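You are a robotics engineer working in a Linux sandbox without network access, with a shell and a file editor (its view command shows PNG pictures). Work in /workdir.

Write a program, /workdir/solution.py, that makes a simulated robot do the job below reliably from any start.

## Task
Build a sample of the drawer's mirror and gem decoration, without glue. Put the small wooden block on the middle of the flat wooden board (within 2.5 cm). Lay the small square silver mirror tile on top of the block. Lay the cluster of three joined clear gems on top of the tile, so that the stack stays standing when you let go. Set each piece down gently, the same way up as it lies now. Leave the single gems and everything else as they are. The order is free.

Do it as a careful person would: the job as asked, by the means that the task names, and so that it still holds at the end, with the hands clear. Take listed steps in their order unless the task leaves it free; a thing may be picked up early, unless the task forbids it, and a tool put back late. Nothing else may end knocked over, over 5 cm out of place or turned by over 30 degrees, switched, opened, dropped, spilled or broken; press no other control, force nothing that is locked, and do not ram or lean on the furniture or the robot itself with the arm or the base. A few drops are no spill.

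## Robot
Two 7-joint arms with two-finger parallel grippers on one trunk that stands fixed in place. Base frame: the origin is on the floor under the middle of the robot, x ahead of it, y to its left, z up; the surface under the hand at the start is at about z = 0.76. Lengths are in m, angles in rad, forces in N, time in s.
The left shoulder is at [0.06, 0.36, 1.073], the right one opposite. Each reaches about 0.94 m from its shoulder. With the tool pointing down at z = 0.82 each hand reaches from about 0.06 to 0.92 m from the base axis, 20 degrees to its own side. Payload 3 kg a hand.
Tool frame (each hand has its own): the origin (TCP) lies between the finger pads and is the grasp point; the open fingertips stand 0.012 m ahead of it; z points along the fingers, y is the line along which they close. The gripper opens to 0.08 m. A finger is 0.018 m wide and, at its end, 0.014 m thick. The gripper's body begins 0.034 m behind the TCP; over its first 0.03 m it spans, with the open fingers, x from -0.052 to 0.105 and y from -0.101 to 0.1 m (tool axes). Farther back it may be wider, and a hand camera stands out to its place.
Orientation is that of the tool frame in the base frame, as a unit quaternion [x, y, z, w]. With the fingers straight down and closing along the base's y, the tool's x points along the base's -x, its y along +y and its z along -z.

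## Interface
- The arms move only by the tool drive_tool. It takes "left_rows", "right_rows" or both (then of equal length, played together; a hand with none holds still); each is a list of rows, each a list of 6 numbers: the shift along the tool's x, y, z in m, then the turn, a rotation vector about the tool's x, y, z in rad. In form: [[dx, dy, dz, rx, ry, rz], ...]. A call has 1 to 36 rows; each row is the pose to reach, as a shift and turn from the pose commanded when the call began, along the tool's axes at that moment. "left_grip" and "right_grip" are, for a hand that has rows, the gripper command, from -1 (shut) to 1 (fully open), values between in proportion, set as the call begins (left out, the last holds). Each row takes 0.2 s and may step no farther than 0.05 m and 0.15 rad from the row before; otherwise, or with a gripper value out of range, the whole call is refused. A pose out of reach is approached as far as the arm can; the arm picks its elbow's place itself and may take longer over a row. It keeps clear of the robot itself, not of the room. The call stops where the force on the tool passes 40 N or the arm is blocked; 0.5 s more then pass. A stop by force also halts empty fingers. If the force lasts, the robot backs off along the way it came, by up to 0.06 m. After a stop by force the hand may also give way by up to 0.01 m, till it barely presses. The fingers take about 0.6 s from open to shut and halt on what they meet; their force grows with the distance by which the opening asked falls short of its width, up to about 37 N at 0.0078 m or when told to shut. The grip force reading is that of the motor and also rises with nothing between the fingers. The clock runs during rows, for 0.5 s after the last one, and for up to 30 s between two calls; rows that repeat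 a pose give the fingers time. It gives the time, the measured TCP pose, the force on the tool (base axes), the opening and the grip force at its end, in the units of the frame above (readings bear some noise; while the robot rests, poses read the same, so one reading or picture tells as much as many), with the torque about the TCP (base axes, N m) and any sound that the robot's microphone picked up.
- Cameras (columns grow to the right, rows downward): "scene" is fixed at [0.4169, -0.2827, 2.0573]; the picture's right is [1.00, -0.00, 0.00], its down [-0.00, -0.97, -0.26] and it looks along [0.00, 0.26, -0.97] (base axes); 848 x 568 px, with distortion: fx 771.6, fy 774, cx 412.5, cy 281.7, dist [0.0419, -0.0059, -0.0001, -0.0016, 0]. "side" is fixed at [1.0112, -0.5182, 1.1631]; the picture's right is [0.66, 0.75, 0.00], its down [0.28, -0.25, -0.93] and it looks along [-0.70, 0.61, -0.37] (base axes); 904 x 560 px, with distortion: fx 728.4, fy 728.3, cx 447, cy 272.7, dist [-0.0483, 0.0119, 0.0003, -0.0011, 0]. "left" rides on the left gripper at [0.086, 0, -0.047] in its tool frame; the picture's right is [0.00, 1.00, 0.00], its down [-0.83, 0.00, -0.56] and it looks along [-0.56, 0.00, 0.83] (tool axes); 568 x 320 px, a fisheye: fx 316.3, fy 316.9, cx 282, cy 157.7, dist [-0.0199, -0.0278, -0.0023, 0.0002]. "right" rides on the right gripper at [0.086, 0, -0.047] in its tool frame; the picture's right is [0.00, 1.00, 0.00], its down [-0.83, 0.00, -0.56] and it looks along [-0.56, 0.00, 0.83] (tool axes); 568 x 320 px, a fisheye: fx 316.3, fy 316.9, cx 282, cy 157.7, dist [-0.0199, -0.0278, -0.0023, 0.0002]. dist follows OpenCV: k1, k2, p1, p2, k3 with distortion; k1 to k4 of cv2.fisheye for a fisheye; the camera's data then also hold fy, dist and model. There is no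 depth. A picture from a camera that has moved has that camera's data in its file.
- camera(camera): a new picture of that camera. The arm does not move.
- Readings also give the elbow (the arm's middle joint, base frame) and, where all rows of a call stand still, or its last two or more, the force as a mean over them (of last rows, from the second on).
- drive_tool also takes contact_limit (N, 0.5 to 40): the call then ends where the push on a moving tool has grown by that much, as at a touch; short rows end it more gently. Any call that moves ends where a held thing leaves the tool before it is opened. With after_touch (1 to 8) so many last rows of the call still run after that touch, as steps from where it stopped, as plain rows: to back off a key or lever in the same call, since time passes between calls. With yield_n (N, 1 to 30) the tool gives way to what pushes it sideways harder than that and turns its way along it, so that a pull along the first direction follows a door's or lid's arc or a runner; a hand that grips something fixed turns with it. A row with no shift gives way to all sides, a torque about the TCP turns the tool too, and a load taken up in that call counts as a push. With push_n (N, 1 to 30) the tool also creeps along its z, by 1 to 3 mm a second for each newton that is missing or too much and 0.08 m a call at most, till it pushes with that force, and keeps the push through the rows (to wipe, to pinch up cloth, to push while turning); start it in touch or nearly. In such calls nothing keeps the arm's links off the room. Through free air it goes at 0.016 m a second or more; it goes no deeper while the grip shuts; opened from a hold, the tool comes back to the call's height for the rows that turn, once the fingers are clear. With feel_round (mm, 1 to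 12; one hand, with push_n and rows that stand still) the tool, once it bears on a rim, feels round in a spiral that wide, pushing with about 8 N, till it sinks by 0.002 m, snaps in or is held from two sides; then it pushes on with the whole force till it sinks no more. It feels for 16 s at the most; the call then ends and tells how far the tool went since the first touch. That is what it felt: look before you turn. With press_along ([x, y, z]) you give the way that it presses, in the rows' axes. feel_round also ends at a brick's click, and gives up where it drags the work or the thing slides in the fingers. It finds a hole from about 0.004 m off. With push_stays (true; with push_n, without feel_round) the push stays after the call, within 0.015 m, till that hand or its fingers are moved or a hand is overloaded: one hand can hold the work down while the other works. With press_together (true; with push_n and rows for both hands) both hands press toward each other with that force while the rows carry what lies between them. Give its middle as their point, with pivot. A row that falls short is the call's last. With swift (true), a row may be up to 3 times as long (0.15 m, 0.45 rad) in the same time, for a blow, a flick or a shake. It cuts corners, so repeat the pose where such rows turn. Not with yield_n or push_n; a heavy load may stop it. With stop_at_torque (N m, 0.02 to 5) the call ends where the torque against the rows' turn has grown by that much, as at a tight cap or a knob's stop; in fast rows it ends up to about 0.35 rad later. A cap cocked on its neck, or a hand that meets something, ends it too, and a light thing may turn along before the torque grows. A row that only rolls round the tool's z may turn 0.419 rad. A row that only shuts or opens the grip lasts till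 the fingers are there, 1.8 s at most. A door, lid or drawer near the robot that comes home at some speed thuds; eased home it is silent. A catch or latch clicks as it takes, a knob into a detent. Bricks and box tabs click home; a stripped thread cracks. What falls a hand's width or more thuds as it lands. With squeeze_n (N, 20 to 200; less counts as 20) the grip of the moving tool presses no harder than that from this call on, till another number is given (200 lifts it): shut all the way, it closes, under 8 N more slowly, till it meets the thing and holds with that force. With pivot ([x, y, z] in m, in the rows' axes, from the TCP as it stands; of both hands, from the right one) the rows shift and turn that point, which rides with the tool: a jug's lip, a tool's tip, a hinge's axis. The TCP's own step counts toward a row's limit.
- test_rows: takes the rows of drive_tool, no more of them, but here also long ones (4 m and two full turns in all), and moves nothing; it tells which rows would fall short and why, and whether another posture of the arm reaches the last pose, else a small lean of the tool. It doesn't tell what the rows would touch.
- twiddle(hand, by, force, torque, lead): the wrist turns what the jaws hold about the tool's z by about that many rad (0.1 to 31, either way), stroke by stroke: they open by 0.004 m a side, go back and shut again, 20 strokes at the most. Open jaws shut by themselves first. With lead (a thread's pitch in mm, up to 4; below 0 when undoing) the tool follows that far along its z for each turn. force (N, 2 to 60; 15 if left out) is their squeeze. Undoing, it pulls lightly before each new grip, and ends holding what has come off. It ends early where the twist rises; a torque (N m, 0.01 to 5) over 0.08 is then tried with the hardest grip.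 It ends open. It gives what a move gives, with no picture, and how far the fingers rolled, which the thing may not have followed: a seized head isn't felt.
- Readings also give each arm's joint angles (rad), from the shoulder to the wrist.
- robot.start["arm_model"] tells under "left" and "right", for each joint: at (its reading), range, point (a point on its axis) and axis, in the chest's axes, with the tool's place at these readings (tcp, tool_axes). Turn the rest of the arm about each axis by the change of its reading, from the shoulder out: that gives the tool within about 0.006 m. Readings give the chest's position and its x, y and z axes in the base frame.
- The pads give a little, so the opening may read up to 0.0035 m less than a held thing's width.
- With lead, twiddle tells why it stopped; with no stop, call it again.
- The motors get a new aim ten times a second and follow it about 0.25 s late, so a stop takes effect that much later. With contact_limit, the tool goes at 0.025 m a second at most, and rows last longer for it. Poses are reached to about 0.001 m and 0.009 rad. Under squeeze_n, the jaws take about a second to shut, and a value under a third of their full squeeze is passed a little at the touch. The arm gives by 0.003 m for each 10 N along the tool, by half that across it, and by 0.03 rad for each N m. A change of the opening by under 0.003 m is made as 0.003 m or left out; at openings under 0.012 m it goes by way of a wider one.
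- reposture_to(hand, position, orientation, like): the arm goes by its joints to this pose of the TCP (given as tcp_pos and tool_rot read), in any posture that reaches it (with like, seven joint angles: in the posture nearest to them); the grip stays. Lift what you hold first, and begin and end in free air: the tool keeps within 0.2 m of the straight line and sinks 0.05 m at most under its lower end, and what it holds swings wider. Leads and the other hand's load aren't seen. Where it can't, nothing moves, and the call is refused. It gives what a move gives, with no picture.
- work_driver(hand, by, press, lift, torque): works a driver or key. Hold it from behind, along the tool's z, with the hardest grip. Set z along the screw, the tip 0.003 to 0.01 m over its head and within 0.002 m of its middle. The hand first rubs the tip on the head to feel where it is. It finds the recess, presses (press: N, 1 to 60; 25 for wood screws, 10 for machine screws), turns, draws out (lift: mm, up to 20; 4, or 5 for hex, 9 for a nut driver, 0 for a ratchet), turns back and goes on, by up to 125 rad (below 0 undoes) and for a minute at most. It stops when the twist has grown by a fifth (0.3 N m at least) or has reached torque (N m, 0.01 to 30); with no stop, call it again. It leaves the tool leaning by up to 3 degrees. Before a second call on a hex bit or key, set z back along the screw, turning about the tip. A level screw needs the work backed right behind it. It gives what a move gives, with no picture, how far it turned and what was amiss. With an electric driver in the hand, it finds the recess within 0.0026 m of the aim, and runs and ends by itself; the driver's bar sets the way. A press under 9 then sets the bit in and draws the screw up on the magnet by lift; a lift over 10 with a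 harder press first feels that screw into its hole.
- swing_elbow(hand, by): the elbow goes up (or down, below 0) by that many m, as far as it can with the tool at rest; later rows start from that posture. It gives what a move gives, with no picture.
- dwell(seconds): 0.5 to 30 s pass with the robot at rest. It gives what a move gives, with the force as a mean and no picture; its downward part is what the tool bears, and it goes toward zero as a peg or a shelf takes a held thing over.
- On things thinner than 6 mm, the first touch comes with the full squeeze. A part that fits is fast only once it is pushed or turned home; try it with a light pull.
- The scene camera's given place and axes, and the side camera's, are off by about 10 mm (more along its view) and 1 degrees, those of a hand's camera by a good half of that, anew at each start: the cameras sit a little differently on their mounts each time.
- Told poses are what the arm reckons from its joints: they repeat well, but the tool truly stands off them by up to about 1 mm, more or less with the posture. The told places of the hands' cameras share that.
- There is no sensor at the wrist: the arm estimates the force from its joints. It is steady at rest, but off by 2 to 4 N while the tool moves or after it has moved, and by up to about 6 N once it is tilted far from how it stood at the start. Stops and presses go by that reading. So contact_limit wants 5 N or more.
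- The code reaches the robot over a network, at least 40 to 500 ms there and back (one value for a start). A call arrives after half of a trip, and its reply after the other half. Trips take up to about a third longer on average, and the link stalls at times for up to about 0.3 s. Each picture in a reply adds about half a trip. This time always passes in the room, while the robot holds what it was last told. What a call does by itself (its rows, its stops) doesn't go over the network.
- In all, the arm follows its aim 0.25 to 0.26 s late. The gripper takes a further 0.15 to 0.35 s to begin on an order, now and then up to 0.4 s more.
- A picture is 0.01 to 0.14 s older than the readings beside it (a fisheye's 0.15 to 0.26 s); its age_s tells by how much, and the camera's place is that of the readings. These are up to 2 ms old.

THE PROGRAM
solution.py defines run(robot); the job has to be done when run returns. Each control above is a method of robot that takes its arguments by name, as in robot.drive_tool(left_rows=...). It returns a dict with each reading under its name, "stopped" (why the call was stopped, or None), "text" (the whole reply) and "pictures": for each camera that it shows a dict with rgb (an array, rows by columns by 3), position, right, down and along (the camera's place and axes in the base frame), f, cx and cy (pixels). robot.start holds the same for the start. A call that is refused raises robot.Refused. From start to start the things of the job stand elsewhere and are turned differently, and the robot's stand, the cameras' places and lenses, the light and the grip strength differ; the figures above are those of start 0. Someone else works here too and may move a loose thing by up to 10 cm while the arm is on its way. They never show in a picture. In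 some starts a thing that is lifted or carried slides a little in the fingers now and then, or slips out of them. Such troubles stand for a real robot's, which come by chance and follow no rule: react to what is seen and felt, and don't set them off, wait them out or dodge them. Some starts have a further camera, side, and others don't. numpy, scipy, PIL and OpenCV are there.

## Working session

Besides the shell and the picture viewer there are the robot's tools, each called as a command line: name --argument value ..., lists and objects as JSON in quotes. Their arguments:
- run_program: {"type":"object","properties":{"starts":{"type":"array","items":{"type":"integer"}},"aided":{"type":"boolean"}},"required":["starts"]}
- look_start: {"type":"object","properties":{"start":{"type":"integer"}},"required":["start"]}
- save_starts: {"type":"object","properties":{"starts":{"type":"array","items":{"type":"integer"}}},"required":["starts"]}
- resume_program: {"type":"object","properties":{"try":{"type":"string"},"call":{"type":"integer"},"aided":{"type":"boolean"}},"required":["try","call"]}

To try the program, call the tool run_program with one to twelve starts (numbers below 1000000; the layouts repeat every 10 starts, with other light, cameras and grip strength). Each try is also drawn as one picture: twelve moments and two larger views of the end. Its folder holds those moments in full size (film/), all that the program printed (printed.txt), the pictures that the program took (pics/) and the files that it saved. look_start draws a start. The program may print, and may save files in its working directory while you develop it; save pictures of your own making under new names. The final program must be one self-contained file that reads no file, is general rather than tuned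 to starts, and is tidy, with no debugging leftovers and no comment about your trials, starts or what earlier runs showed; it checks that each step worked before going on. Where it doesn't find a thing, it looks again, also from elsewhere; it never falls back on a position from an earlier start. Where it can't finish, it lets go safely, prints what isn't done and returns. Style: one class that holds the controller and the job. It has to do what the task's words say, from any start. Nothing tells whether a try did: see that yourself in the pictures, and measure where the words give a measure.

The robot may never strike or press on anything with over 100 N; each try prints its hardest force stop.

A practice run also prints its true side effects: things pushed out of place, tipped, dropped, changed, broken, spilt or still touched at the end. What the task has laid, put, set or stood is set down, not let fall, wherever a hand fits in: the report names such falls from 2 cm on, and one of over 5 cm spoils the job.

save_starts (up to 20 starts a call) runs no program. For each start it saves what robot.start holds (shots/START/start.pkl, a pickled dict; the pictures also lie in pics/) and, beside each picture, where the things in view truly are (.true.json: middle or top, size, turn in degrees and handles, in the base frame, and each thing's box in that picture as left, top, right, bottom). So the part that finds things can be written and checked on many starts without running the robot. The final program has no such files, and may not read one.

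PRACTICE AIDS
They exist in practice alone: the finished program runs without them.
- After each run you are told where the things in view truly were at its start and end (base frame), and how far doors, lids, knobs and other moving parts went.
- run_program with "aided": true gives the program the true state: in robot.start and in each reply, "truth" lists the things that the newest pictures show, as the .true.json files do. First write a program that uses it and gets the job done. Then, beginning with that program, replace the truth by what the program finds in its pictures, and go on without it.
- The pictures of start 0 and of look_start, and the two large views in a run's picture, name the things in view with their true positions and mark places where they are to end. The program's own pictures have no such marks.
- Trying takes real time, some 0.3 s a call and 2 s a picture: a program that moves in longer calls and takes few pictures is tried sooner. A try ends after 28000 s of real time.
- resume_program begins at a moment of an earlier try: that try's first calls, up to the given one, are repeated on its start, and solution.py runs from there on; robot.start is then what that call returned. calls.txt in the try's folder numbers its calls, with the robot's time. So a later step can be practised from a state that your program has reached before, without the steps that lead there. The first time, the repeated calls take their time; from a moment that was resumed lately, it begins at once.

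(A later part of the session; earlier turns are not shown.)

View /tmp/m0.png

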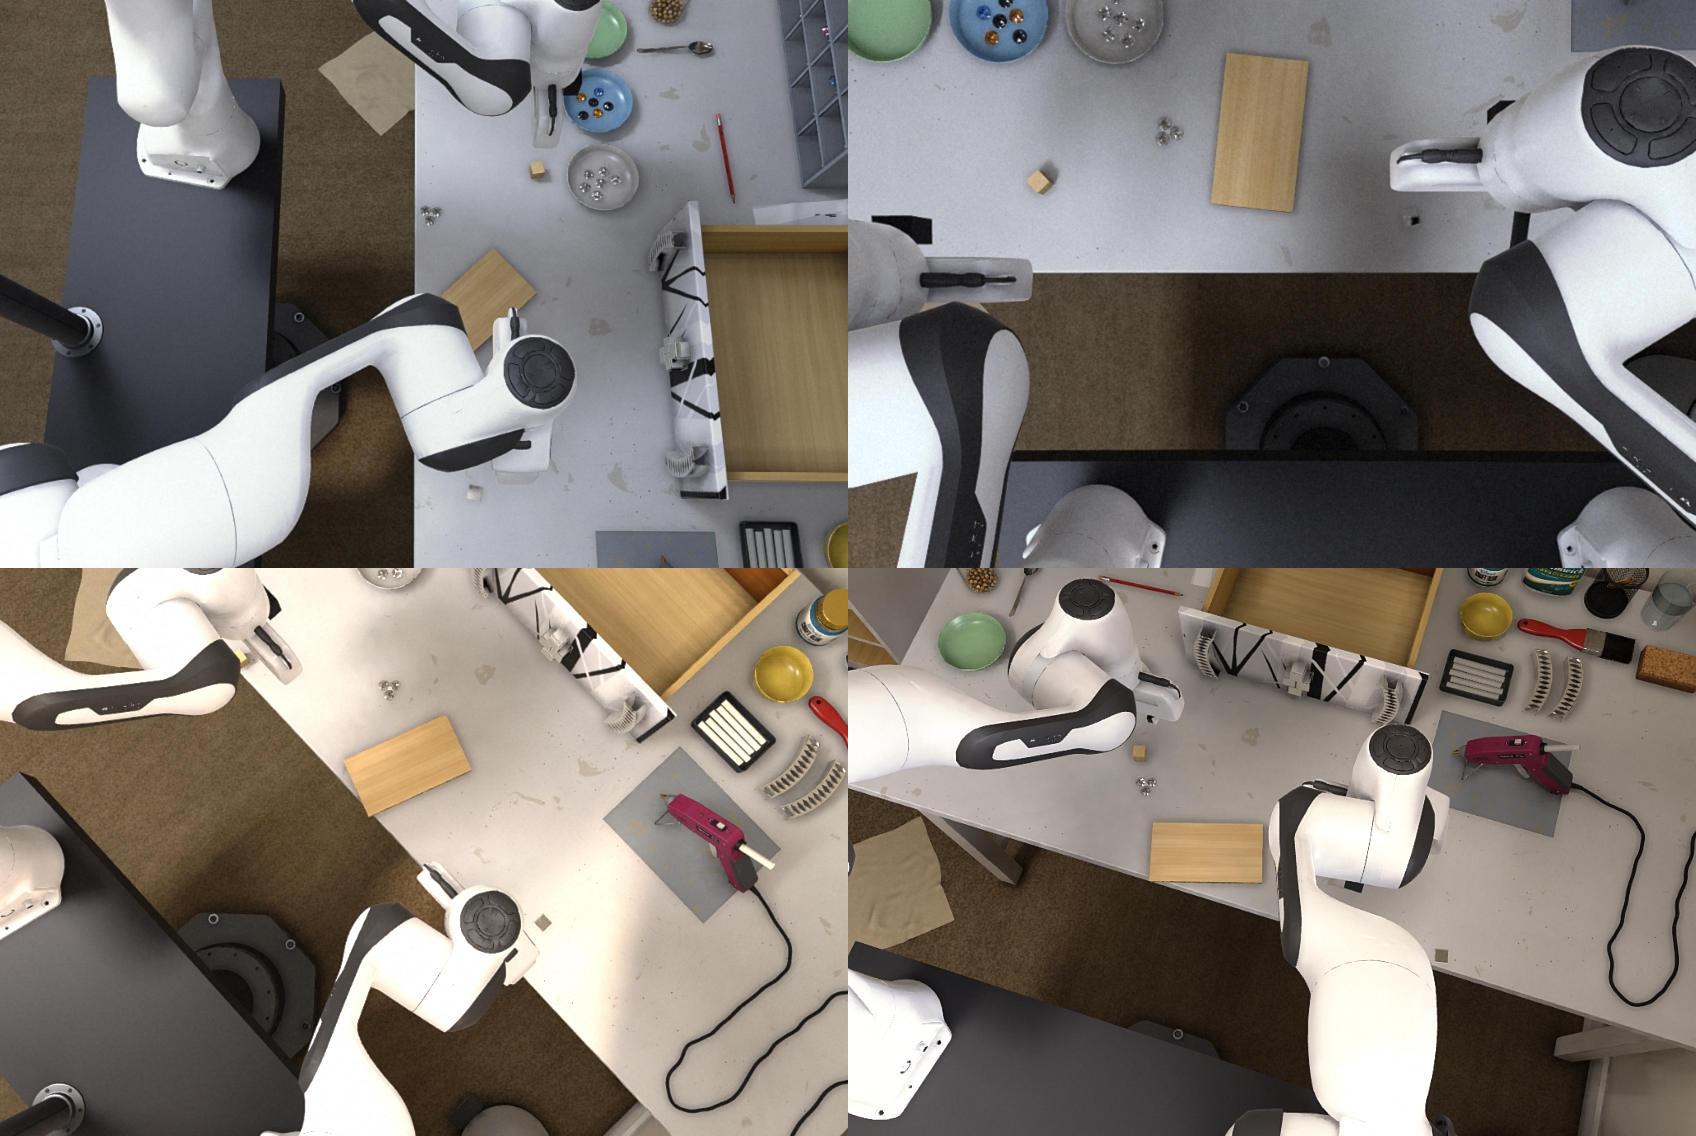

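View /tmp/m4.png

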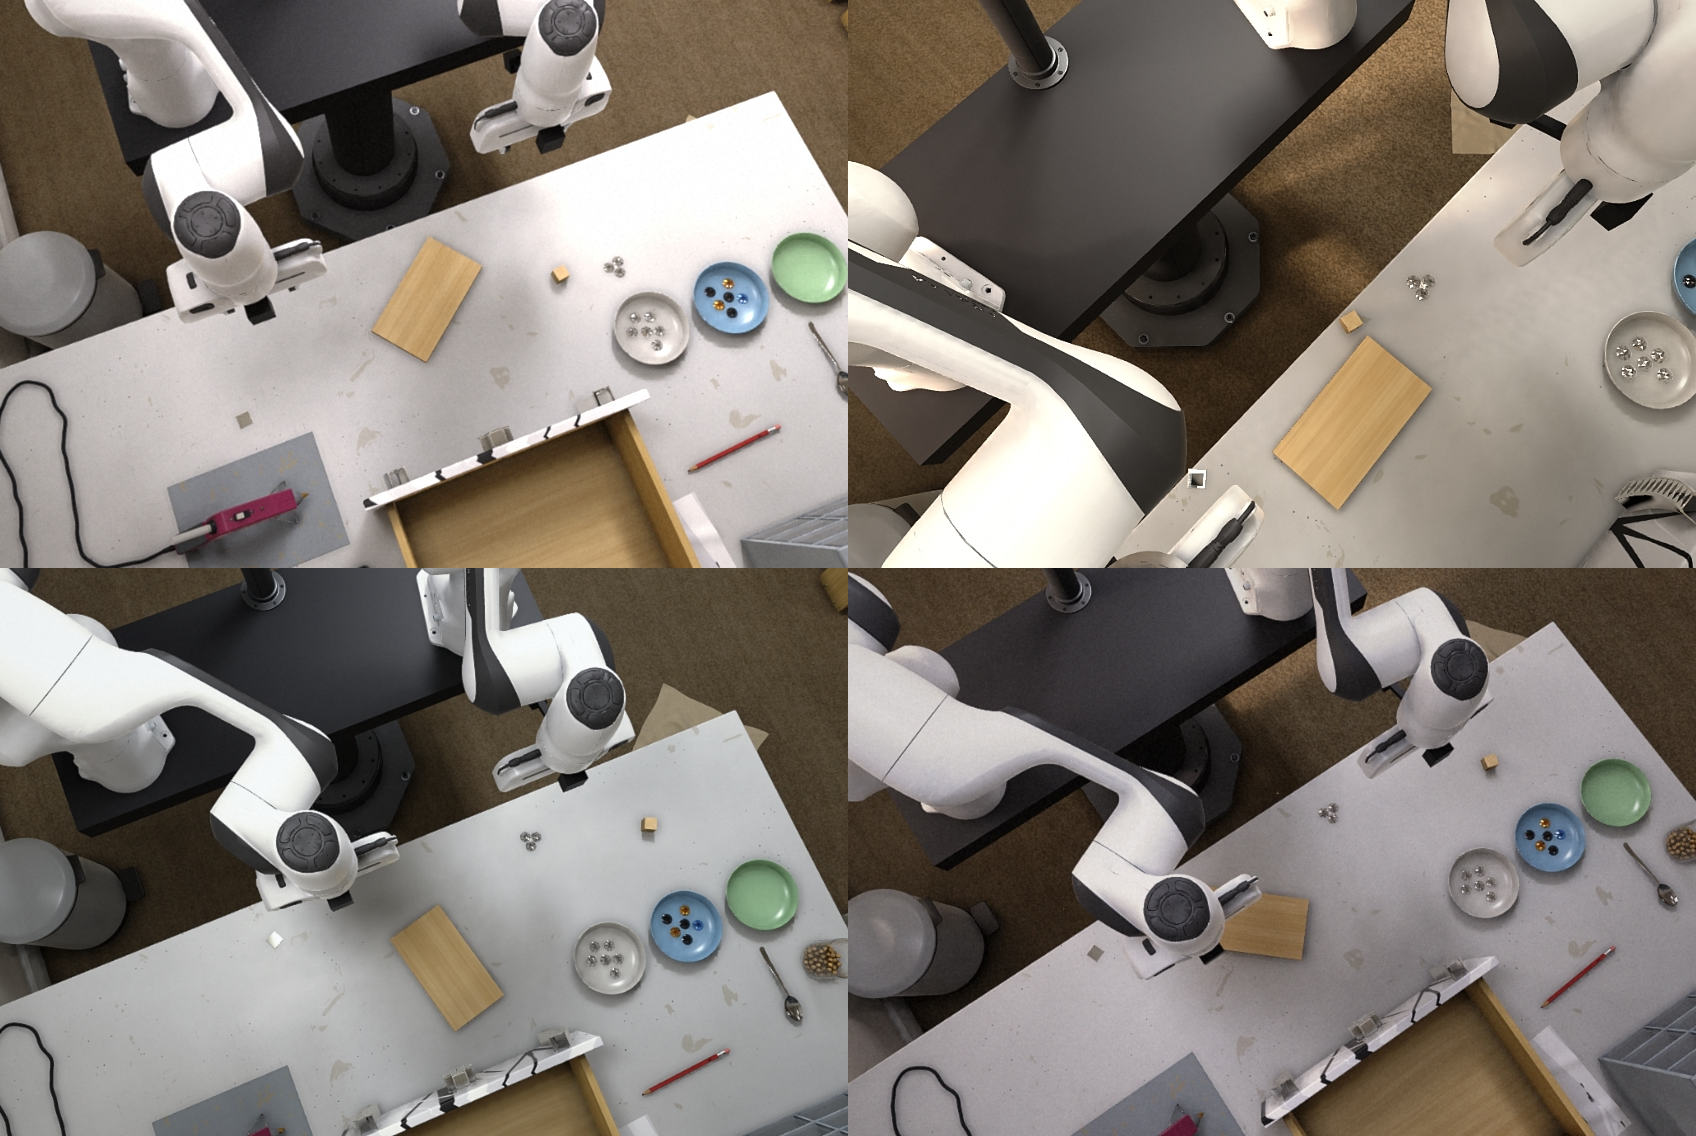

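View /tmp/m8.png

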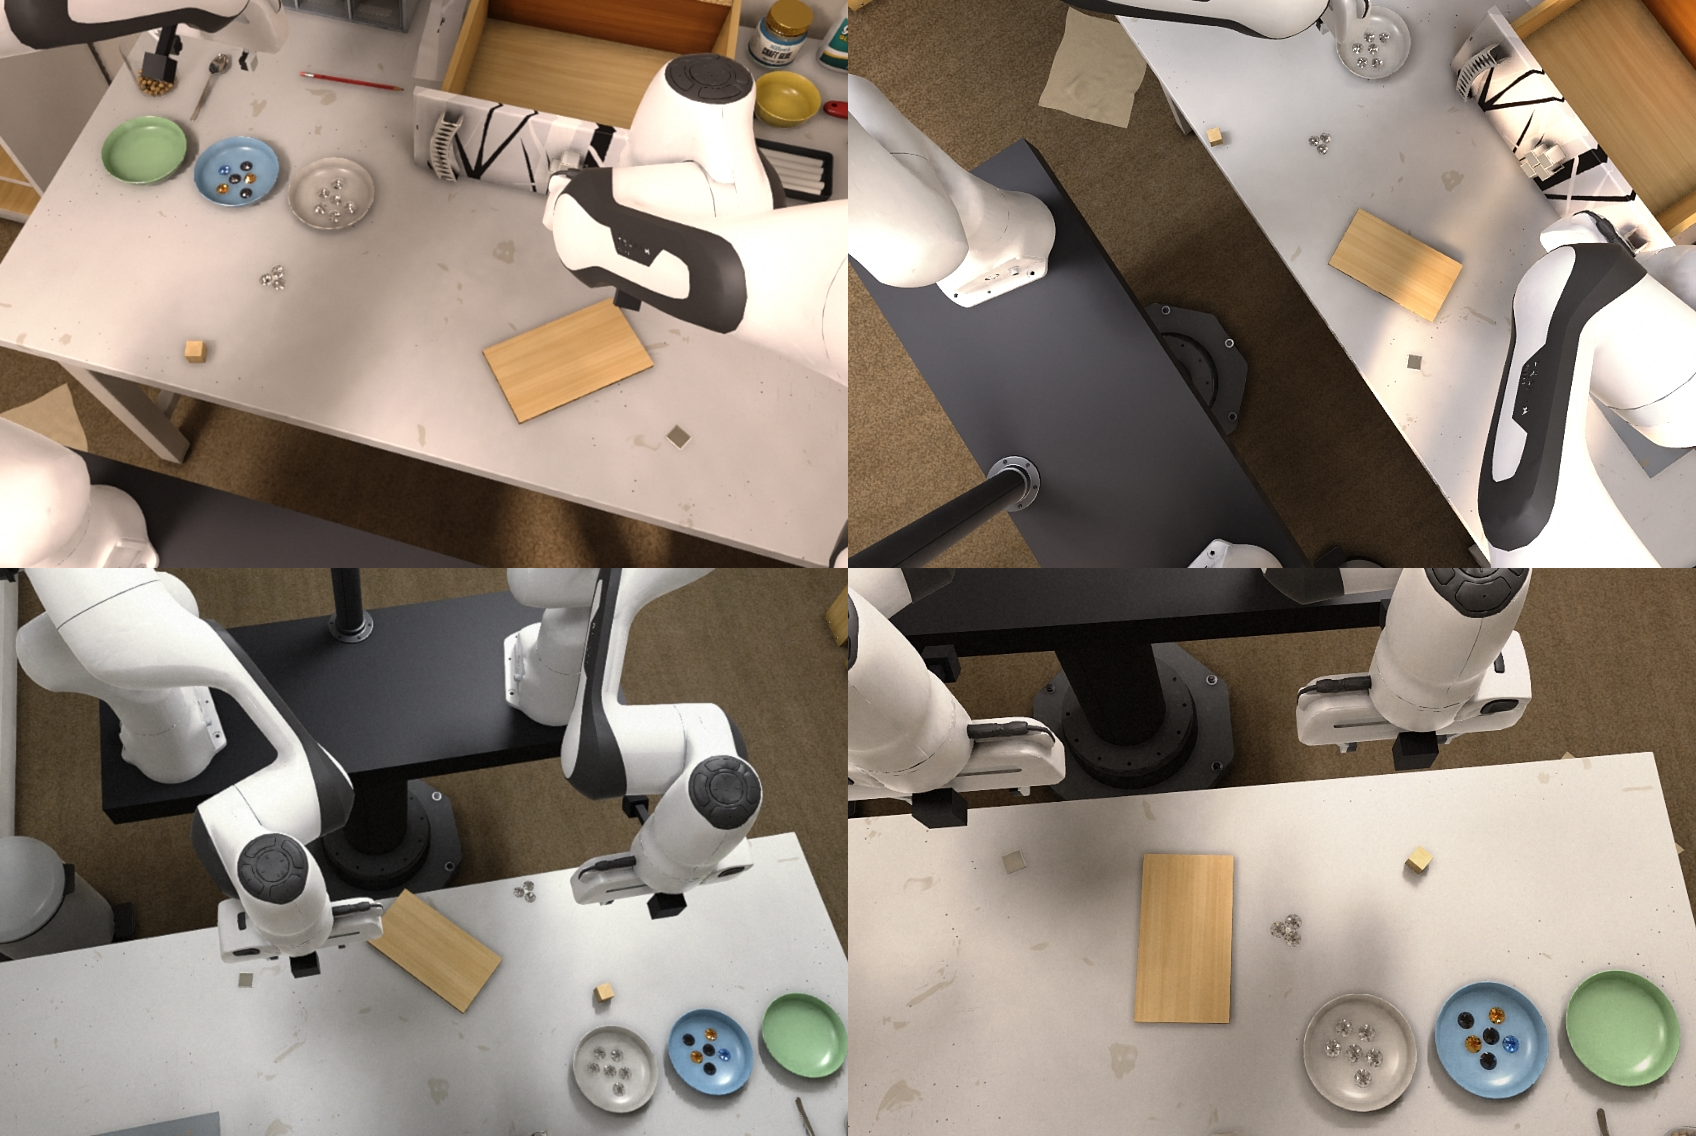

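```bash
mkdir -p /workdir/dev; cd /workdir; cat > dev/base.py <<'EOF'
import numpy as np, cv2, pickle
from scipy.spatial.transform import Rotation as Rot
DOWN=np.diag([-1.,1,-1])
def rz(a): return Rot.from_rotvec([0,0,a]).as_matrix()
class B:
    def __init__(s,robot):
        s.r=robot; s.last=robot.start; s.log=[]; s.truth={}
        s.note(robot.start,'start')
    def note(s,o,tag=''):
        for k in o:
            if k not in('pictures','text','truth'): s.last={**s.last,k:o[k]}
        t=o.get('truth')
        if t:
            th=t['things'] if isinstance(t,dict) and 'things' in t else t
            try:
                for x in th: s.truth[x['name']]=x
            except Exception as e: print('truth?',repr(t)[:500])
        s.log.append((tag,dict(o),dict(s.truth)))
        return o
    def pose(s,h): return np.array(s.last[h+'_tcp_pos']),Rot.from_quat(s.last[h+'_tool_rot']).as_matrix()
    def rows(s,h,p,R,step=0.04,ang=0.12):
        p0,R0=s.pose(h)
        d=R0.T@(np.array(p)-p0); w=Rot.from_matrix(R0.T@R).as_rotvec()
        n=int(max(1,np.ceil(np.linalg.norm(d)/step),np.ceil(np.linalg.norm(w)/ang)))
        return [list(map(float,np.r_[d,w]*(i+1)/n)) for i in range(n)]
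    def go(s,h,p,yaw=0,grip=None,step=0.04,hold=1,tag='',R=None,**k):
        rows=s.rows(h,p,rz(yaw)@DOWN if R is None else R,step); rows+=[rows[-1]]*hold
        a={h+'_rows':rows,**k}
        if grip is not None: a[h+'_grip']=grip
        o=s.note(s.r.drive_tool(**a),tag)
        s.show(h,o,tag,p)
        return o
    def show(s,h,o,tag,p=None):
        print(tag,h,'t',o['time_s'],'aim',None if p is None else np.round(p,4),'at',o[h+'_tcp_pos'],o[h+'_tool_rot'],'F',o[h+'_ft_force'],'w',o[h+'_width'],o[h+'_gripper_force'],'stop',o['stopped'],list(o.get('pictures',{})))
    def still(s,h,n=2,grip=None,tag='',**k):
        a={h+'_rows':[[0]*6]*n,**k}
        if grip is not None: a[h+'_grip']=grip
        o=s.note(s.r.drive_tool(**a),tag); s.show(h,o,tag); return o
    def cam(s,c,tag=''):
        return s.note(s.r.camera(camera=c),tag)
    def save(s): pickle.dump(s.log,open('log.pkl','wb'))
def wrap(a,m): return (a+m/2)%m-m/2
EOF
cat dev/base.py > solution.py; cat >> solution.py <<'EOF'
def run(robot):
    b=B(robot)
    try:
        print([m for m in dir(robot) if not m.startswith('_')])
        T=dict(b.truth)
        blk=np.array(T['wooden block']['centre']); yb=wrap(np.radians(T['wooden block']['yaw']),np.pi/2)
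        brd=np.array(T['trial board']['centre'])
        o=b.go('left',[blk[0],blk[1],0.90],yb,tag='over block'); print(o['text'])
        o=b.cam('left','blk90'); print(o['text'], o.keys())
        b.go('left',[blk[0],blk[1],0.83],yb,grip=0.2); b.cam('left','blk83')
        b.go('left',[blk[0],blk[1],0.778],yb); b.cam('left','blk78')
        o=b.still('left',1,grip=-1,squeeze_n=20,tag='grip'); print(o['text']); b.cam('left','blkgrip')
        b.go('left',[blk[0],blk[1],0.80],yb); b.cam('left','blklift')
        b.go('left',[brd[0],brd[1]+0.0,0.80],0); b.cam('left','blkover')
        o=b.go('left',[brd[0],brd[1],0.780],0,contact_limit=5,tag='set'); print(o['text'])
        o=b.still('left',1,grip=0.2,tag='open'); b.cam('left','blkopen')
        b.go('left',[brd[0],brd[1],0.86],0); b.cam('left','blkdone')
        g=np.array(T['gem cluster']['centre'])
        b.go('left',[g[0],g[1],0.90],0,grip=1); b.cam('left','gem90')
        b.go('left',[g[0],g[1],0.83],0); b.cam('left','gem83')
        b.go('left',[g[0]+0.04,g[1],0.80],0); b.cam('left','gem80')
        b.go('left',[g[0],g[1],0.785],0); b.cam('left','gem78')
        b.go('left',[g[0],g[1]+0.1,0.9],0)
        t=np.array(T['mirror tile']['centre']); yt=wrap(np.radians(T['mirror tile']['yaw']),np.pi/2)
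        b.go('right',[t[0],t[1],0.90],yt); b.cam('right','til90')
        b.go('right',[t[0],t[1],0.83],yt,grip=0.1); b.cam('right','til83')
        b.go('right',[t[0],t[1],0.782],yt); b.cam('right','til78')
        o=b.go('right',[t[0],t[1],0.765],yt,contact_limit=5,step=0.002,tag='touch'); print(o['text'])
        o=b.note(robot.dwell(seconds=0.5)); b.show('right',o,'dwell')
        o=b.still('right',1,grip=-1,squeeze_n=20,tag='grip'); print(o['text']); b.cam('right','tilgrip')
        b.go('right',[t[0],t[1],0.815],yt); b.cam('right','tillift')
        k=np.array(b.truth['wooden block']['centre'])
        b.go('right',[k[0],k[1],0.815],0); b.cam('right','tilover')
        o=b.go('right',[k[0],k[1],0.80],0,contact_limit=5,step=0.002,tag='set'); print(o['text'])
        o=b.still('right',1,grip=0.1,tag='open'); b.cam('right','tilopen')
        b.go('right',[k[0],k[1],0.86],0); b.cam('right','tildone'); b.cam('side'); b.cam('scene')
    finally: b.save()
EOF
```

```text
(no output)
```

run_program --starts '[0]' --aided true

```text
start 0: the program crashed; ended at 57 s after 41 calls; force stops 0; side effects: mirror tile is still touched; picture: runs/002_start0/film.png
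truly, at the start (base frame, m): wooden block middle [0.64, 0.292, 0.772], turned 8.0 degrees; trial board middle [0.522, 0.038, 0.764], turned -137.0 degrees; mirror tile middle [0.518, -0.268, 0.761], turned 168.0 degrees; gem cluster middle [0.452, 0.213, 0.763], turned 113.0 degrees; clear gem middle [0.736, 0.288, 0.767], turned 154.0 degrees; clear gem middle [0.728, 0.263, 0.767], turned -137.0 degrees; white dish middle [0.755, 0.275, 0.773], turned -90.0 degrees; black gem middle [0.732, 0.405, 0.767], turned 67.0 degrees; clear gem middle [0.757, 0.271, 0.767], turned -133.0 degrees; clear gem middle [0.764, 0.293, 0.767], turned -67.0 degrees; clear gem middle [0.749, 0.247, 0.767], turned -8.0 degrees; orange gem middle [0.73, 0.442, 0.767], turned 91.0 degrees; orange gem middle [0.759, 0.409, 0.767], turned -83.0 degrees; blue dish middle [0.755, 0.425, 0.773], turned -90.0 degrees; clear gem middle [0.785, 0.277, 0.767], turned -128.0 degrees; black gem middle [0.752, 0.431, 0.767], turned -136.0 degrees
truly, at the end (base frame, m): wooden block middle [0.593, 0.317, 0.772], turned 10.0 degrees; trial board middle [0.523, 0.032, 0.764], turned -137.0 degrees; mirror tile middle [0.582, 0.21, 0.803], turned 178.0 degrees; gem cluster middle [0.452, 0.213, 0.763], turned 113.0 degrees; clear gem middle [0.728, 0.263, 0.767], turned -137.0 degrees; clear gem middle [0.749, 0.247, 0.767], turned -8.0 degrees; clear gem middle [0.736, 0.288, 0.767], turned 154.0 degrees; white dish middle [0.755, 0.275, 0.773], turned -90.0 degrees; clear gem middle [0.757, 0.271, 0.767], turned -133.0 degrees; clear gem middle [0.764, 0.293, 0.767], turned -67.0 degrees; clear gem middle [0.785, 0.277, 0.767], turned -128.0 degrees; black gem middle [0.732, 0.405, 0.767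], turned 67.0 degrees; orange gem middle [0.759, 0.409, 0.767], turned -83.0 degrees; orange gem middle [0.73, 0.442, 0.767], turned 91.0 degrees; blue dish middle [0.755, 0.425, 0.773], turned -90.0 degrees; black gem middle [0.752, 0.431, 0.767], turned -136.0 degrees
truly, parts that move: glue gun switch slides from 0 (shut) to 10 (open) mm: 0 at the start, 0 to 0 on the way, 0 at the end
579, -0.32, 1.3301]
right joints allow a turn about the tool's z of: [2.443, -4.887]
chest position: [0.0, -0.0001, 1.0731]
chest axes: [[1.0, 0.0, 0.0], [0.0, 1.0, 0.0], [0.0, 0.0, 1.0]]
stopped in row 8 (right hand): the force on the tool changed by as much as was asked; the commanded pose now lies on the row's line, as far along as the tool got
dwell right t 45.2 aim None at [0.5179, -0.2681, 0.7725] [0.105, 0.995, 0.001, -0.002] F [0.0, -1.1, -0.3] w 0.044 0.0 stop None []
grip right t 47.5 aim None at [0.5179, -0.2677, 0.7725] [0.104, 0.995, 0.001, -0.001] F [-0.8, -0.1, -0.4] w 0.0236 17.8 stop None []
time_s: 47.5
left_tcp_pos: [0.452, 0.3132, 0.8991]
left_tool_rot: [0.001, 1.0, -0.001, -0.001]
left_ft_force: [0.1, 0.0, -0.7]
left_mean force: [0.14, 0.04, -0.71]
left_torque: [0.04, 0.11, 0.0]
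left_width: 0.08
left_gripper_force: 0.1
left_joint angles: [0.209, -0.124, -0.094, 2.738, -0.017, 0.529, 0.129]
left_elbow: [0.1029, 0.3589, 1.3968]
right_tcp_pos: [0.5179, -0.2677, 0.7725]
right_tool_rot: [0.104, 0.995, 0.001, -0.001]
right_ft_force: [-0.8, -0.1, -0.4]
right_mean force: [-0.54, -0.4, -0.51]
right_torque: [0.06, 0.07, -0.15]
right_width: 0.0236
right_gripper_force: 17.8
right_joint angles: [0.197, 0.41, 0.002, 2.473, 0.005, 0.258, 0.401]
right_elbow: [0.2579, -0.3201, 1.33]
right joints allow a turn about the tool's z of: [2.443, -4.887]
chest position: [0.0, -0.0001, 1.0731]
chest axes: [[1.0, 0.0, 0.0], [0.0, 1.0, 0.0], [0.0, 0.0, 1.0]]
 right t 49.7 aim [ 0.518 -0.268  0.815] at [0.5179, -0.2678, 0.815] [0.104, 0.995, 0.001, -0.001] F [-0.1, -0.4, 0.0] w 0.0236 17.3 stop None []
 right t 55.8 aim [0.593 0.317 0.815] at [0.5812, 0.2099, 0.8128] [0.021, 1.0, -0.002, 0.003] F [-1.0, -1.2, 0.6] w 0.0236 17.5 stop None []
Traceback (most recent call last):
  File "solution.py", line 76, in run
    o=b.go('right',[k[0],k[1],0.80],0,contact_limit=5,step=0.002,tag='set'); print(o['text'])
  File "solution.py", line 30, in go
    o=s.note(s.r.drive_tool(**a),tag)
             ~~~~~~~~~~~~~~^^^^^
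Refused: the rows must be a list of 1 to 36 entries
```

```bash
cd /workdir/runs/002_start0; ls . pics film; grep -v '^left_\|^right_\|^chest' printed.txt; cat calls.txt | head -50
```

```text
.:
calls.txt
film
film.png
log.pkl
pics
printed.txt
solution.py

film:
00_0s.png
01_6s.png
02_12s.png
03_18s.png
04_24s.png
05_31s.png
06_31s.png
07_36s.png
08_44s.png
09_50s.png
10_56s.png
11_57s.png

pics:
000_left.json
000_left.png
000_right.json
000_right.png
000_scene.json
000_scene.png
000_side.json
000_side.png
002_left.json
002_left.png
004_left.json
004_left.png
007_left.json
007_left.png
009_left.json
009_left.png
012_left.json
012_left.png
014_left.json
014_left.png
018_left.json
018_left.png
020_left.json
020_left.png
023_left.json
023_left.png
025_left.json
025_left.png
027_left.json
027_left.png
030_left.json
030_left.png
033_right.json
033_right.png
036_right.json
036_right.png
038_right.json
038_right.png
043_right.json
043_right.png
046_right.json
046_right.png
049_right.json
049_right.png
['Refused', 'start']
over block left t 1.6 aim [0.64  0.292 0.9  ] at [0.64, 0.2923, 0.8994] [-0.068, 0.998, 0.001, 0.0] F [-0.9, 0.3, -0.9] w 0.08 0.0 stop None []
time_s: 1.6
left joints allow a turn about the tool's z of: [4.538, -1.92]
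taken dict_keys(['stopped', 'text', 'taken', 'truth', 'pictures'])
 left t 3.8 aim [0.64  0.292 0.83 ] at [0.6398, 0.2922, 0.8305] [-0.072, 0.997, 0.0, 0.0] F [0.3, -0.7, -1.1] w 0.048 0.1 stop None []
 left t 6.1 aim [0.64  0.292 0.778] at [0.6398, 0.2918, 0.7781] [-0.072, 0.997, 0.0, 0.0] F [0.0, 0.3, -0.7] w 0.048 0.1 stop None []
grip left t 9.7 aim None at [0.6397, 0.2918, 0.7782] [-0.071, 0.997, 0.0, 0.001] F [0.4, -0.2, -0.5] w 0.0 28.8 stop None []
time_s: 9.7
left joints allow a turn about the tool's z of: [4.538, -2.443]
 left t 11.6 aim [0.64  0.292 0.8  ] at [0.6402, 0.2921, 0.7998] [-0.067, 0.998, 0.0, 0.0] F [0.1, 0.3, -1.2] w 0.0 28.9 stop None []
 left t 15.0 aim [0.522 0.038 0.8  ] at [0.5227, 0.0374, 0.8007] [-0.001, 1.0, -0.002, -0.001] F [0.5, 0.5, -0.4] w 0.0 28.7 stop None []
set left t 17.9 aim [0.522 0.038 0.78 ] at [0.5223, 0.038, 0.7814] [-0.001, 1.0, 0.002, -0.001] F [0.8, -0.3, 0.7] w 0.0 28.8 stop stopped in row 2 (left hand): the force on the tool changed by as much as was asked; the commanded pose now lies on the row's line, as far along as the tool got []
time_s: 17.9
left joints allow a turn about the tool's z of: [4.887, -2.094]
stopped in row 2 (left hand): the force on the tool changed by as much as was asked; the commanded pose now lies on the row's line, as far along as the tool got
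open left t 19.6 aim None at [0.5223, 0.0379, 0.7815] [-0.001, 1.0, 0.002, -0.001] F [0.7, -0.6, 0.2] w 0.048 0.1 stop None []
 left t 21.8 aim [0.522 0.038 0.86 ] at [0.5221, 0.038, 0.8595] [-0.002, 1.0, 0.002, -0.001] F [-0.6, -0.7, -0.9] w 0.048 0.1 stop None []
 left t 24.5 aim [0.452 0.213 0.9  ] at [0.4521, 0.2134, 0.8996] [0.0, 1.0, -0.002, -0.001] F [0.4, -0.9, -0.5] w 0.08 0.0 stop None []
 left t 26.7 aim [0.452 0.213 0.83 ] at [0.4525, 0.213, 0.8299] [0.0, 1.0, -0.001, 0.001] F [0.3, 0.1, -1.0] w 0.08 0.0 stop None []
 left t 28.9 aim [0.492 0.213 0.8  ] at [0.4915, 0.2133, 0.7998] [0.0, 1.0, -0.001, 0.0] F [-0.5, 0.7, 0.1] w 0.08 0.0 stop None []
 left t 31.2 aim [0.452 0.213 0.785] at [0.4527, 0.213, 0.7854] [0.0, 1.0, 0.004, 0.002] F [1.0, -0.2, 0.3] w 0.08 0.0 stop None []
 left t 33.8 aim [0.452 0.313 0.9  ] at [0.4522, 0.3131, 0.899] [0.001, 1.0, -0.002, -0.001] F [0.1, 0.0, -0.6] w 0.08 0.0 stop None []
 right t 35.9 aim [ 0.518 -0.268  0.9  ] at [0.5172, -0.2683, 0.9002] [0.105, 0.995, 0.002, 0.002] F [0.0, 1.0, -0.4] w 0.08 0.0 stop None []
 right t 38.2 aim [ 0.518 -0.268  0.83 ] at [0.5179, -0.2682, 0.83] [0.104, 0.995, -0.003, -0.001] F [1.1, 1.2, -0.2] w 0.044 0.1 stop None []
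 right t 40.4 aim [ 0.518 -0.268  0.782] at [0.5183, -0.2679, 0.7817] [0.104, 0.995, 0.001, -0.002] F [0.2, -0.2, -0.6] w 0.044 0.0 stop None []
touch right t 43.6 aim [ 0.518 -0.268  0.765] at [0.5178, -0.2681, 0.7725] [0.105, 0.995, 0.0, -0.002] F [-0.1, -1.0, 0.2] w 0.044 0.0 stop stopped in row 8 (right hand): the force on the tool changed by as much as was asked; the commanded pose now lies on the row's line, as far along as the tool got []
time_s: 43.6
right joints allow a turn about the tool's z of: [2.443, -4.887]
stopped in row 8 (right hand): the force on the tool changed by as much as was asked; the commanded pose now lies on the row's line, as far along as the tool got
dwell right t 45.2 aim None at [0.5179, -0.2681, 0.7725] [0.105, 0.995, 0.001, -0.002] F [0.0, -1.1, -0.3] w 0.044 0.0 stop None []
grip right t 47.5 aim None at [0.5179, -0.2677, 0.7725] [0.104, 0.995, 0.001, -0.001] F [-0.8, -0.1, -0.4] w 0.0236 17.8 stop None []
time_s: 47.5
right joints allow a turn about the tool's z of: [2.443, -4.887]
 right t 49.7 aim [ 0.518 -0.268  0.815] at [0.5179, -0.2678, 0.815] [0.104, 0.995, 0.001, -0.001] F [-0.1, -0.4, 0.0] w 0.0236 17.3 stop None []
 right t 55.8 aim [0.593 0.317 0.815] at [0.5812, 0.2099, 0.8128] [0.021, 1.0, -0.002, 0.003] F [-1.0, -1.2, 0.6] w 0.0236 17.5 stop None []
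Traceback (most recent call last):
  File "solution.py", line 76, in run
    o=b.go('right',[k[0],k[1],0.80],0,contact_limit=5,step=0.002,tag='set'); print(o['text'])
  File "solution.py", line 30, in go
    o=s.note(s.r.drive_tool(**a),tag)
             ~~~~~~~~~~~~~~^^^^^
Refused: the rows must be a list of 1 to 36 entries
1 1.6 s drive_tool
2 2.1 s camera
3 3.8 s drive_tool
4 4.3 s camera
5 6.1 s drive_tool
6 6.5 s camera
7 9.7 s drive_tool
8 10.1 s camera
9 11.6 s drive_tool
10 12.1 s camera
11 15.0 s drive_tool
12 15.5 s camera
13 17.9 s drive_tool
14 19.6 s drive_tool
15 20.1 s camera
16 21.8 s drive_tool
17 22.2 s camera
18 24.5 s drive_tool
19 25.0 s camera
20 26.7 s drive_tool
21 27.2 s camera
22 28.9 s drive_tool
23 29.4 s camera
24 31.2 s drive_tool
25 31.6 s camera
26 33.8 s drive_tool
27 35.9 s drive_tool
28 36.4 s camera
29 38.2 s drive_tool
30 38.6 s camera
31 40.4 s drive_tool
32 40.8 s camera
33 43.6 s drive_tool
34 45.2 s dwell
35 47.5 s drive_tool
36 48.0 s camera
37 49.7 s drive_tool
38 50.1 s camera
39 55.8 s drive_tool
40 56.3 s camera
```

View /workdir/runs/002_start0/film.png

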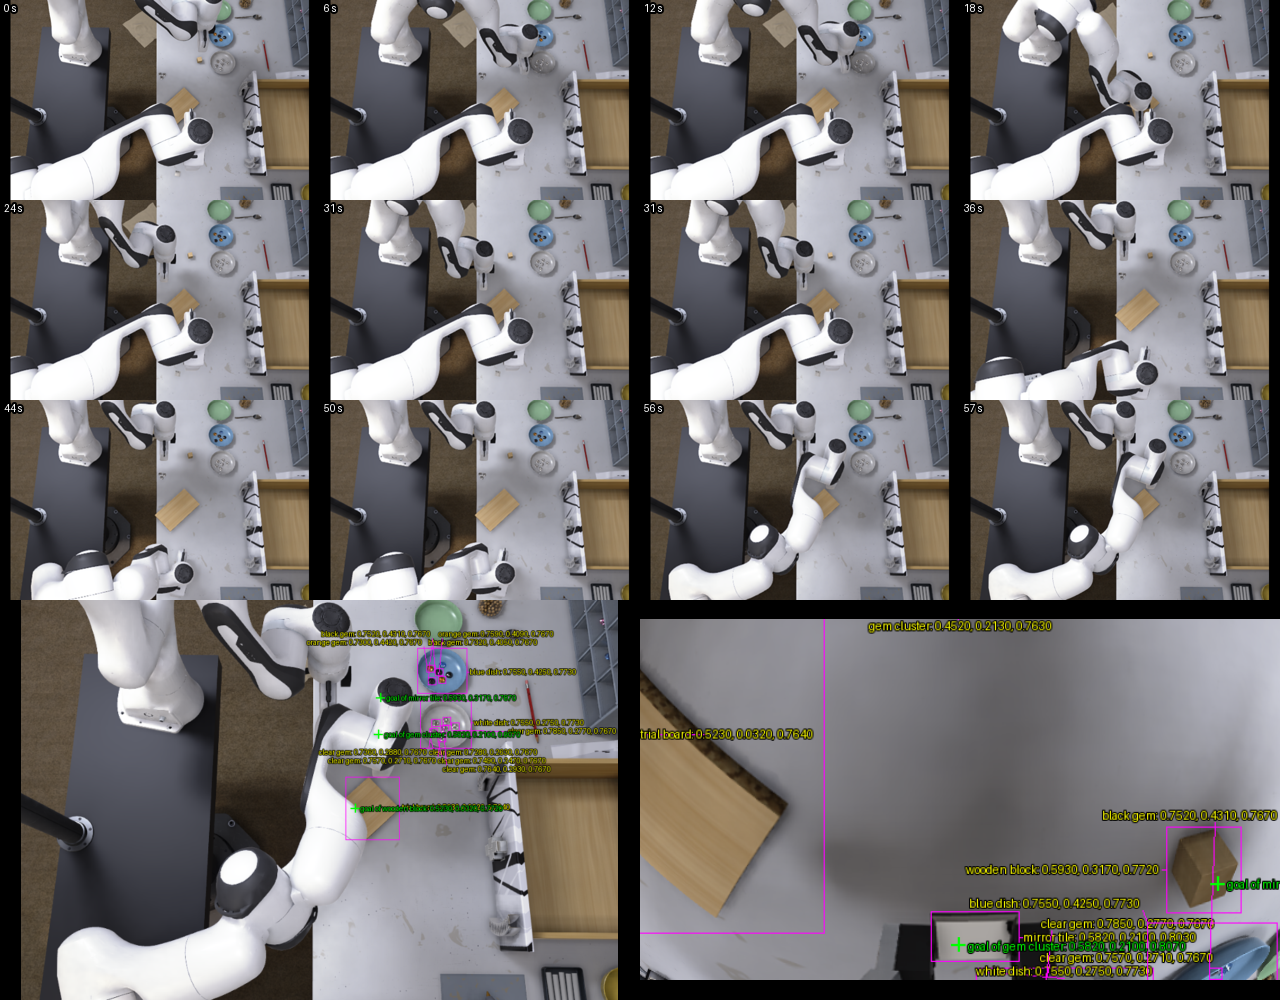

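```bash
cd /workdir; cat > dev/mont.py <<'EOF'
import sys,pickle,cv2,numpy as np
def mont(ims,cols=3,out='/tmp/m.png'):
    h=max(i.shape[0] for i in ims); w=max(i.shape[1] for i in ims)
    ims=[cv2.copyMakeBorder(i,0,h-i.shape[0],0,w-i.shape[1],0) for i in ims]
    while len(ims)%cols: ims.append(np.zeros_like(ims[0]))
    cv2.imwrite(out,np.vstack([np.hstack(ims[i:i+cols]) for i in range(0,len(ims),cols)]))
if __name__=='__main__':
    L=pickle.load(open(sys.argv[1]+'/log.pkl','rb')); ims=[]
    for tag,o,tr in L[1:]:
        for c,p in o.get('pictures',{}).items():
            if c in('left','right') and (len(sys.argv)<3 or any(k in tag for k in sys.argv[2:])):
                im=p['rgb'][...,::-1].copy(); cv2.putText(im,tag,(4,14),0,0.5,(0,255,255),1); ims.append(im)
    mont(ims)
EOF
python3 dev/mont.py runs/002_start0; python3 -c "
import pickle
L=pickle.load(open('runs/002_start0/log.pkl','rb'))
for tag,o,tr in L:
    if o.get('pictures'): print(tag,tr['wooden block']['centre'],tr['trial board']['centre'],tr['mirror tile']['centre'],[k for k in o if k not in('text',)][:6], {c:(p['position'],p['age_s']) for c,p in o['pictures'].items()})
print(L[1][1].keys())
"
```

```text
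start [0.64, 0.292, 0.772] [0.522, 0.038, 0.764] [0.518, -0.268, 0.761] ['stopped', 'time_s', 'left_tcp_pos', 'left_tool_rot', 'left_ft_force', 'left_torque'] {'scene': (array([ 0.4169, -0.2827,  2.0573]), 0.133), 'right': (array([ 0.4515, -0.1596,  1.1086]), 0.242), 'left': (array([0.5252, 0.3178, 1.0255]), 0.212), 'side': (array([ 1.0112, -0.5182,  1.1631]), 0.134)}
blk90 [0.64, 0.292, 0.772] [0.522, 0.038, 0.764] [0.518, -0.268, 0.761] ['stopped', 'taken', 'truth', 'pictures'] {'left': (array([0.5554, 0.2803, 0.9467]), 0.2)}
blk83 [0.593, 0.317, 0.772] [0.522, 0.038, 0.764] [0.518, -0.268, 0.761] ['stopped', 'taken', 'truth', 'pictures'] {'left': (array([0.5554, 0.279 , 0.878 ]), 0.212)}
blk78 [0.593, 0.317, 0.772] [0.522, 0.038, 0.764] [0.518, -0.268, 0.761] ['stopped', 'taken', 'truth', 'pictures'] {'left': (array([0.5553, 0.2792, 0.8254]), 0.2)}
blkgrip [0.593, 0.317, 0.772] [0.522, 0.038, 0.764] [0.518, -0.268, 0.761] ['stopped', 'taken', 'truth', 'pictures'] {'left': (array([0.5553, 0.2795, 0.8254]), 0.211)}
blklift [0.593, 0.317, 0.772] [0.522, 0.038, 0.764] [0.518, -0.268, 0.761] ['stopped', 'taken', 'truth', 'pictures'] {'left': (array([0.5556, 0.2799, 0.8472]), 0.2)}
blkover [0.593, 0.317, 0.772] [0.522, 0.038, 0.764] [0.518, -0.268, 0.761] ['stopped', 'taken', 'truth', 'pictures'] {'left': (array([0.4378, 0.0368, 0.8488]), 0.188)}
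blkopen [0.593, 0.317, 0.772] [0.523, 0.032, 0.764] [0.518, -0.268, 0.761] ['stopped', 'taken', 'truth', 'pictures'] {'left': (array([0.4369, 0.0373, 0.829 ]), 0.214)}
blkdone [0.593, 0.317, 0.772] [0.523, 0.032, 0.764] [0.518, -0.268, 0.761] ['stopped', 'taken', 'truth', 'pictures'] {'left': (array([0.4368, 0.0373, 0.9069]), 0.216)}
gem90 [0.593, 0.317, 0.772] [0.523, 0.032, 0.764] [0.518, -0.268, 0.761] ['stopped', 'taken', 'truth', 'pictures'] {'left': (array([0.3667, 0.213 , 0.947 ]), 0.199)}
gem83 [0.593, 0.317, 0.772] [0.523, 0.032, 0.764] [0.518, -0.268, 0.761] ['stopped', 'taken', 'truth', 'pictures'] {'left': (array([0.3671, 0.2129, 0.877 ]), 0.194)}
gem80 [0.593, 0.317, 0.772] [0.523, 0.032, 0.764] [0.518, -0.268, 0.761] ['stopped', 'taken', 'truth', 'pictures'] {'left': (array([0.4061, 0.213 , 0.8473]), 0.185)}
gem78 [0.593, 0.317, 0.772] [0.523, 0.032, 0.764] [0.518, -0.268, 0.761] ['stopped', 'taken', 'truth', 'pictures'] {'left': (array([0.3672, 0.2124, 0.8324]), 0.2)}
til90 [0.593, 0.317, 0.772] [0.523, 0.032, 0.764] [0.518, -0.268, 0.761] ['stopped', 'taken', 'truth', 'pictures'] {'right': (array([ 0.433 , -0.2494,  0.9472]), 0.252)}
til83 [0.593, 0.317, 0.772] [0.523, 0.032, 0.764] [0.518, -0.268, 0.761] ['stopped', 'taken', 'truth', 'pictures'] {'right': (array([ 0.4345, -0.2487,  0.8775]), 0.233)}
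til78 [0.593, 0.317, 0.772] [0.523, 0.032, 0.764] [0.518, -0.268, 0.761] ['stopped', 'taken', 'truth', 'pictures'] {'right': (array([ 0.4345, -0.2488,  0.8294]), 0.231)}
tilgrip [0.593, 0.317, 0.772] [0.523, 0.032, 0.764] [0.518, -0.268, 0.762] ['stopped', 'taken', 'truth', 'pictures'] {'right': (array([ 0.434 , -0.2485,  0.8199]), 0.231)}
tillift [0.593, 0.317, 0.772] [0.523, 0.032, 0.764] [0.518, -0.268, 0.804] ['stopped', 'taken', 'truth', 'pictures'] {'right': (array([ 0.4342, -0.2486,  0.8626]), 0.219)}
tilover [0.593, 0.317, 0.772] [0.523, 0.032, 0.764] [0.582, 0.21, 0.802] ['stopped', 'taken', 'truth', 'pictures'] {'right': (array([0.4954, 0.2147, 0.8594]), 0.235)}
dict_keys(['stopped', 'text', 'time_s', 'left_tcp_pos', 'left_tool_rot', 'left_ft_force', 'left_torque', 'left_width', 'left_gripper_force', 'left_joint angles', 'left_elbow', 'right_tcp_pos', 'right_tool_rot', 'right_ft_force', 'right_torque', 'right_width', 'right_gripper_force', 'right_joint angles', 'right_elbow', "left joints allow a turn about the tool's z of", 'chest position', 'chest axes', 'truth', 'pictures'])
```

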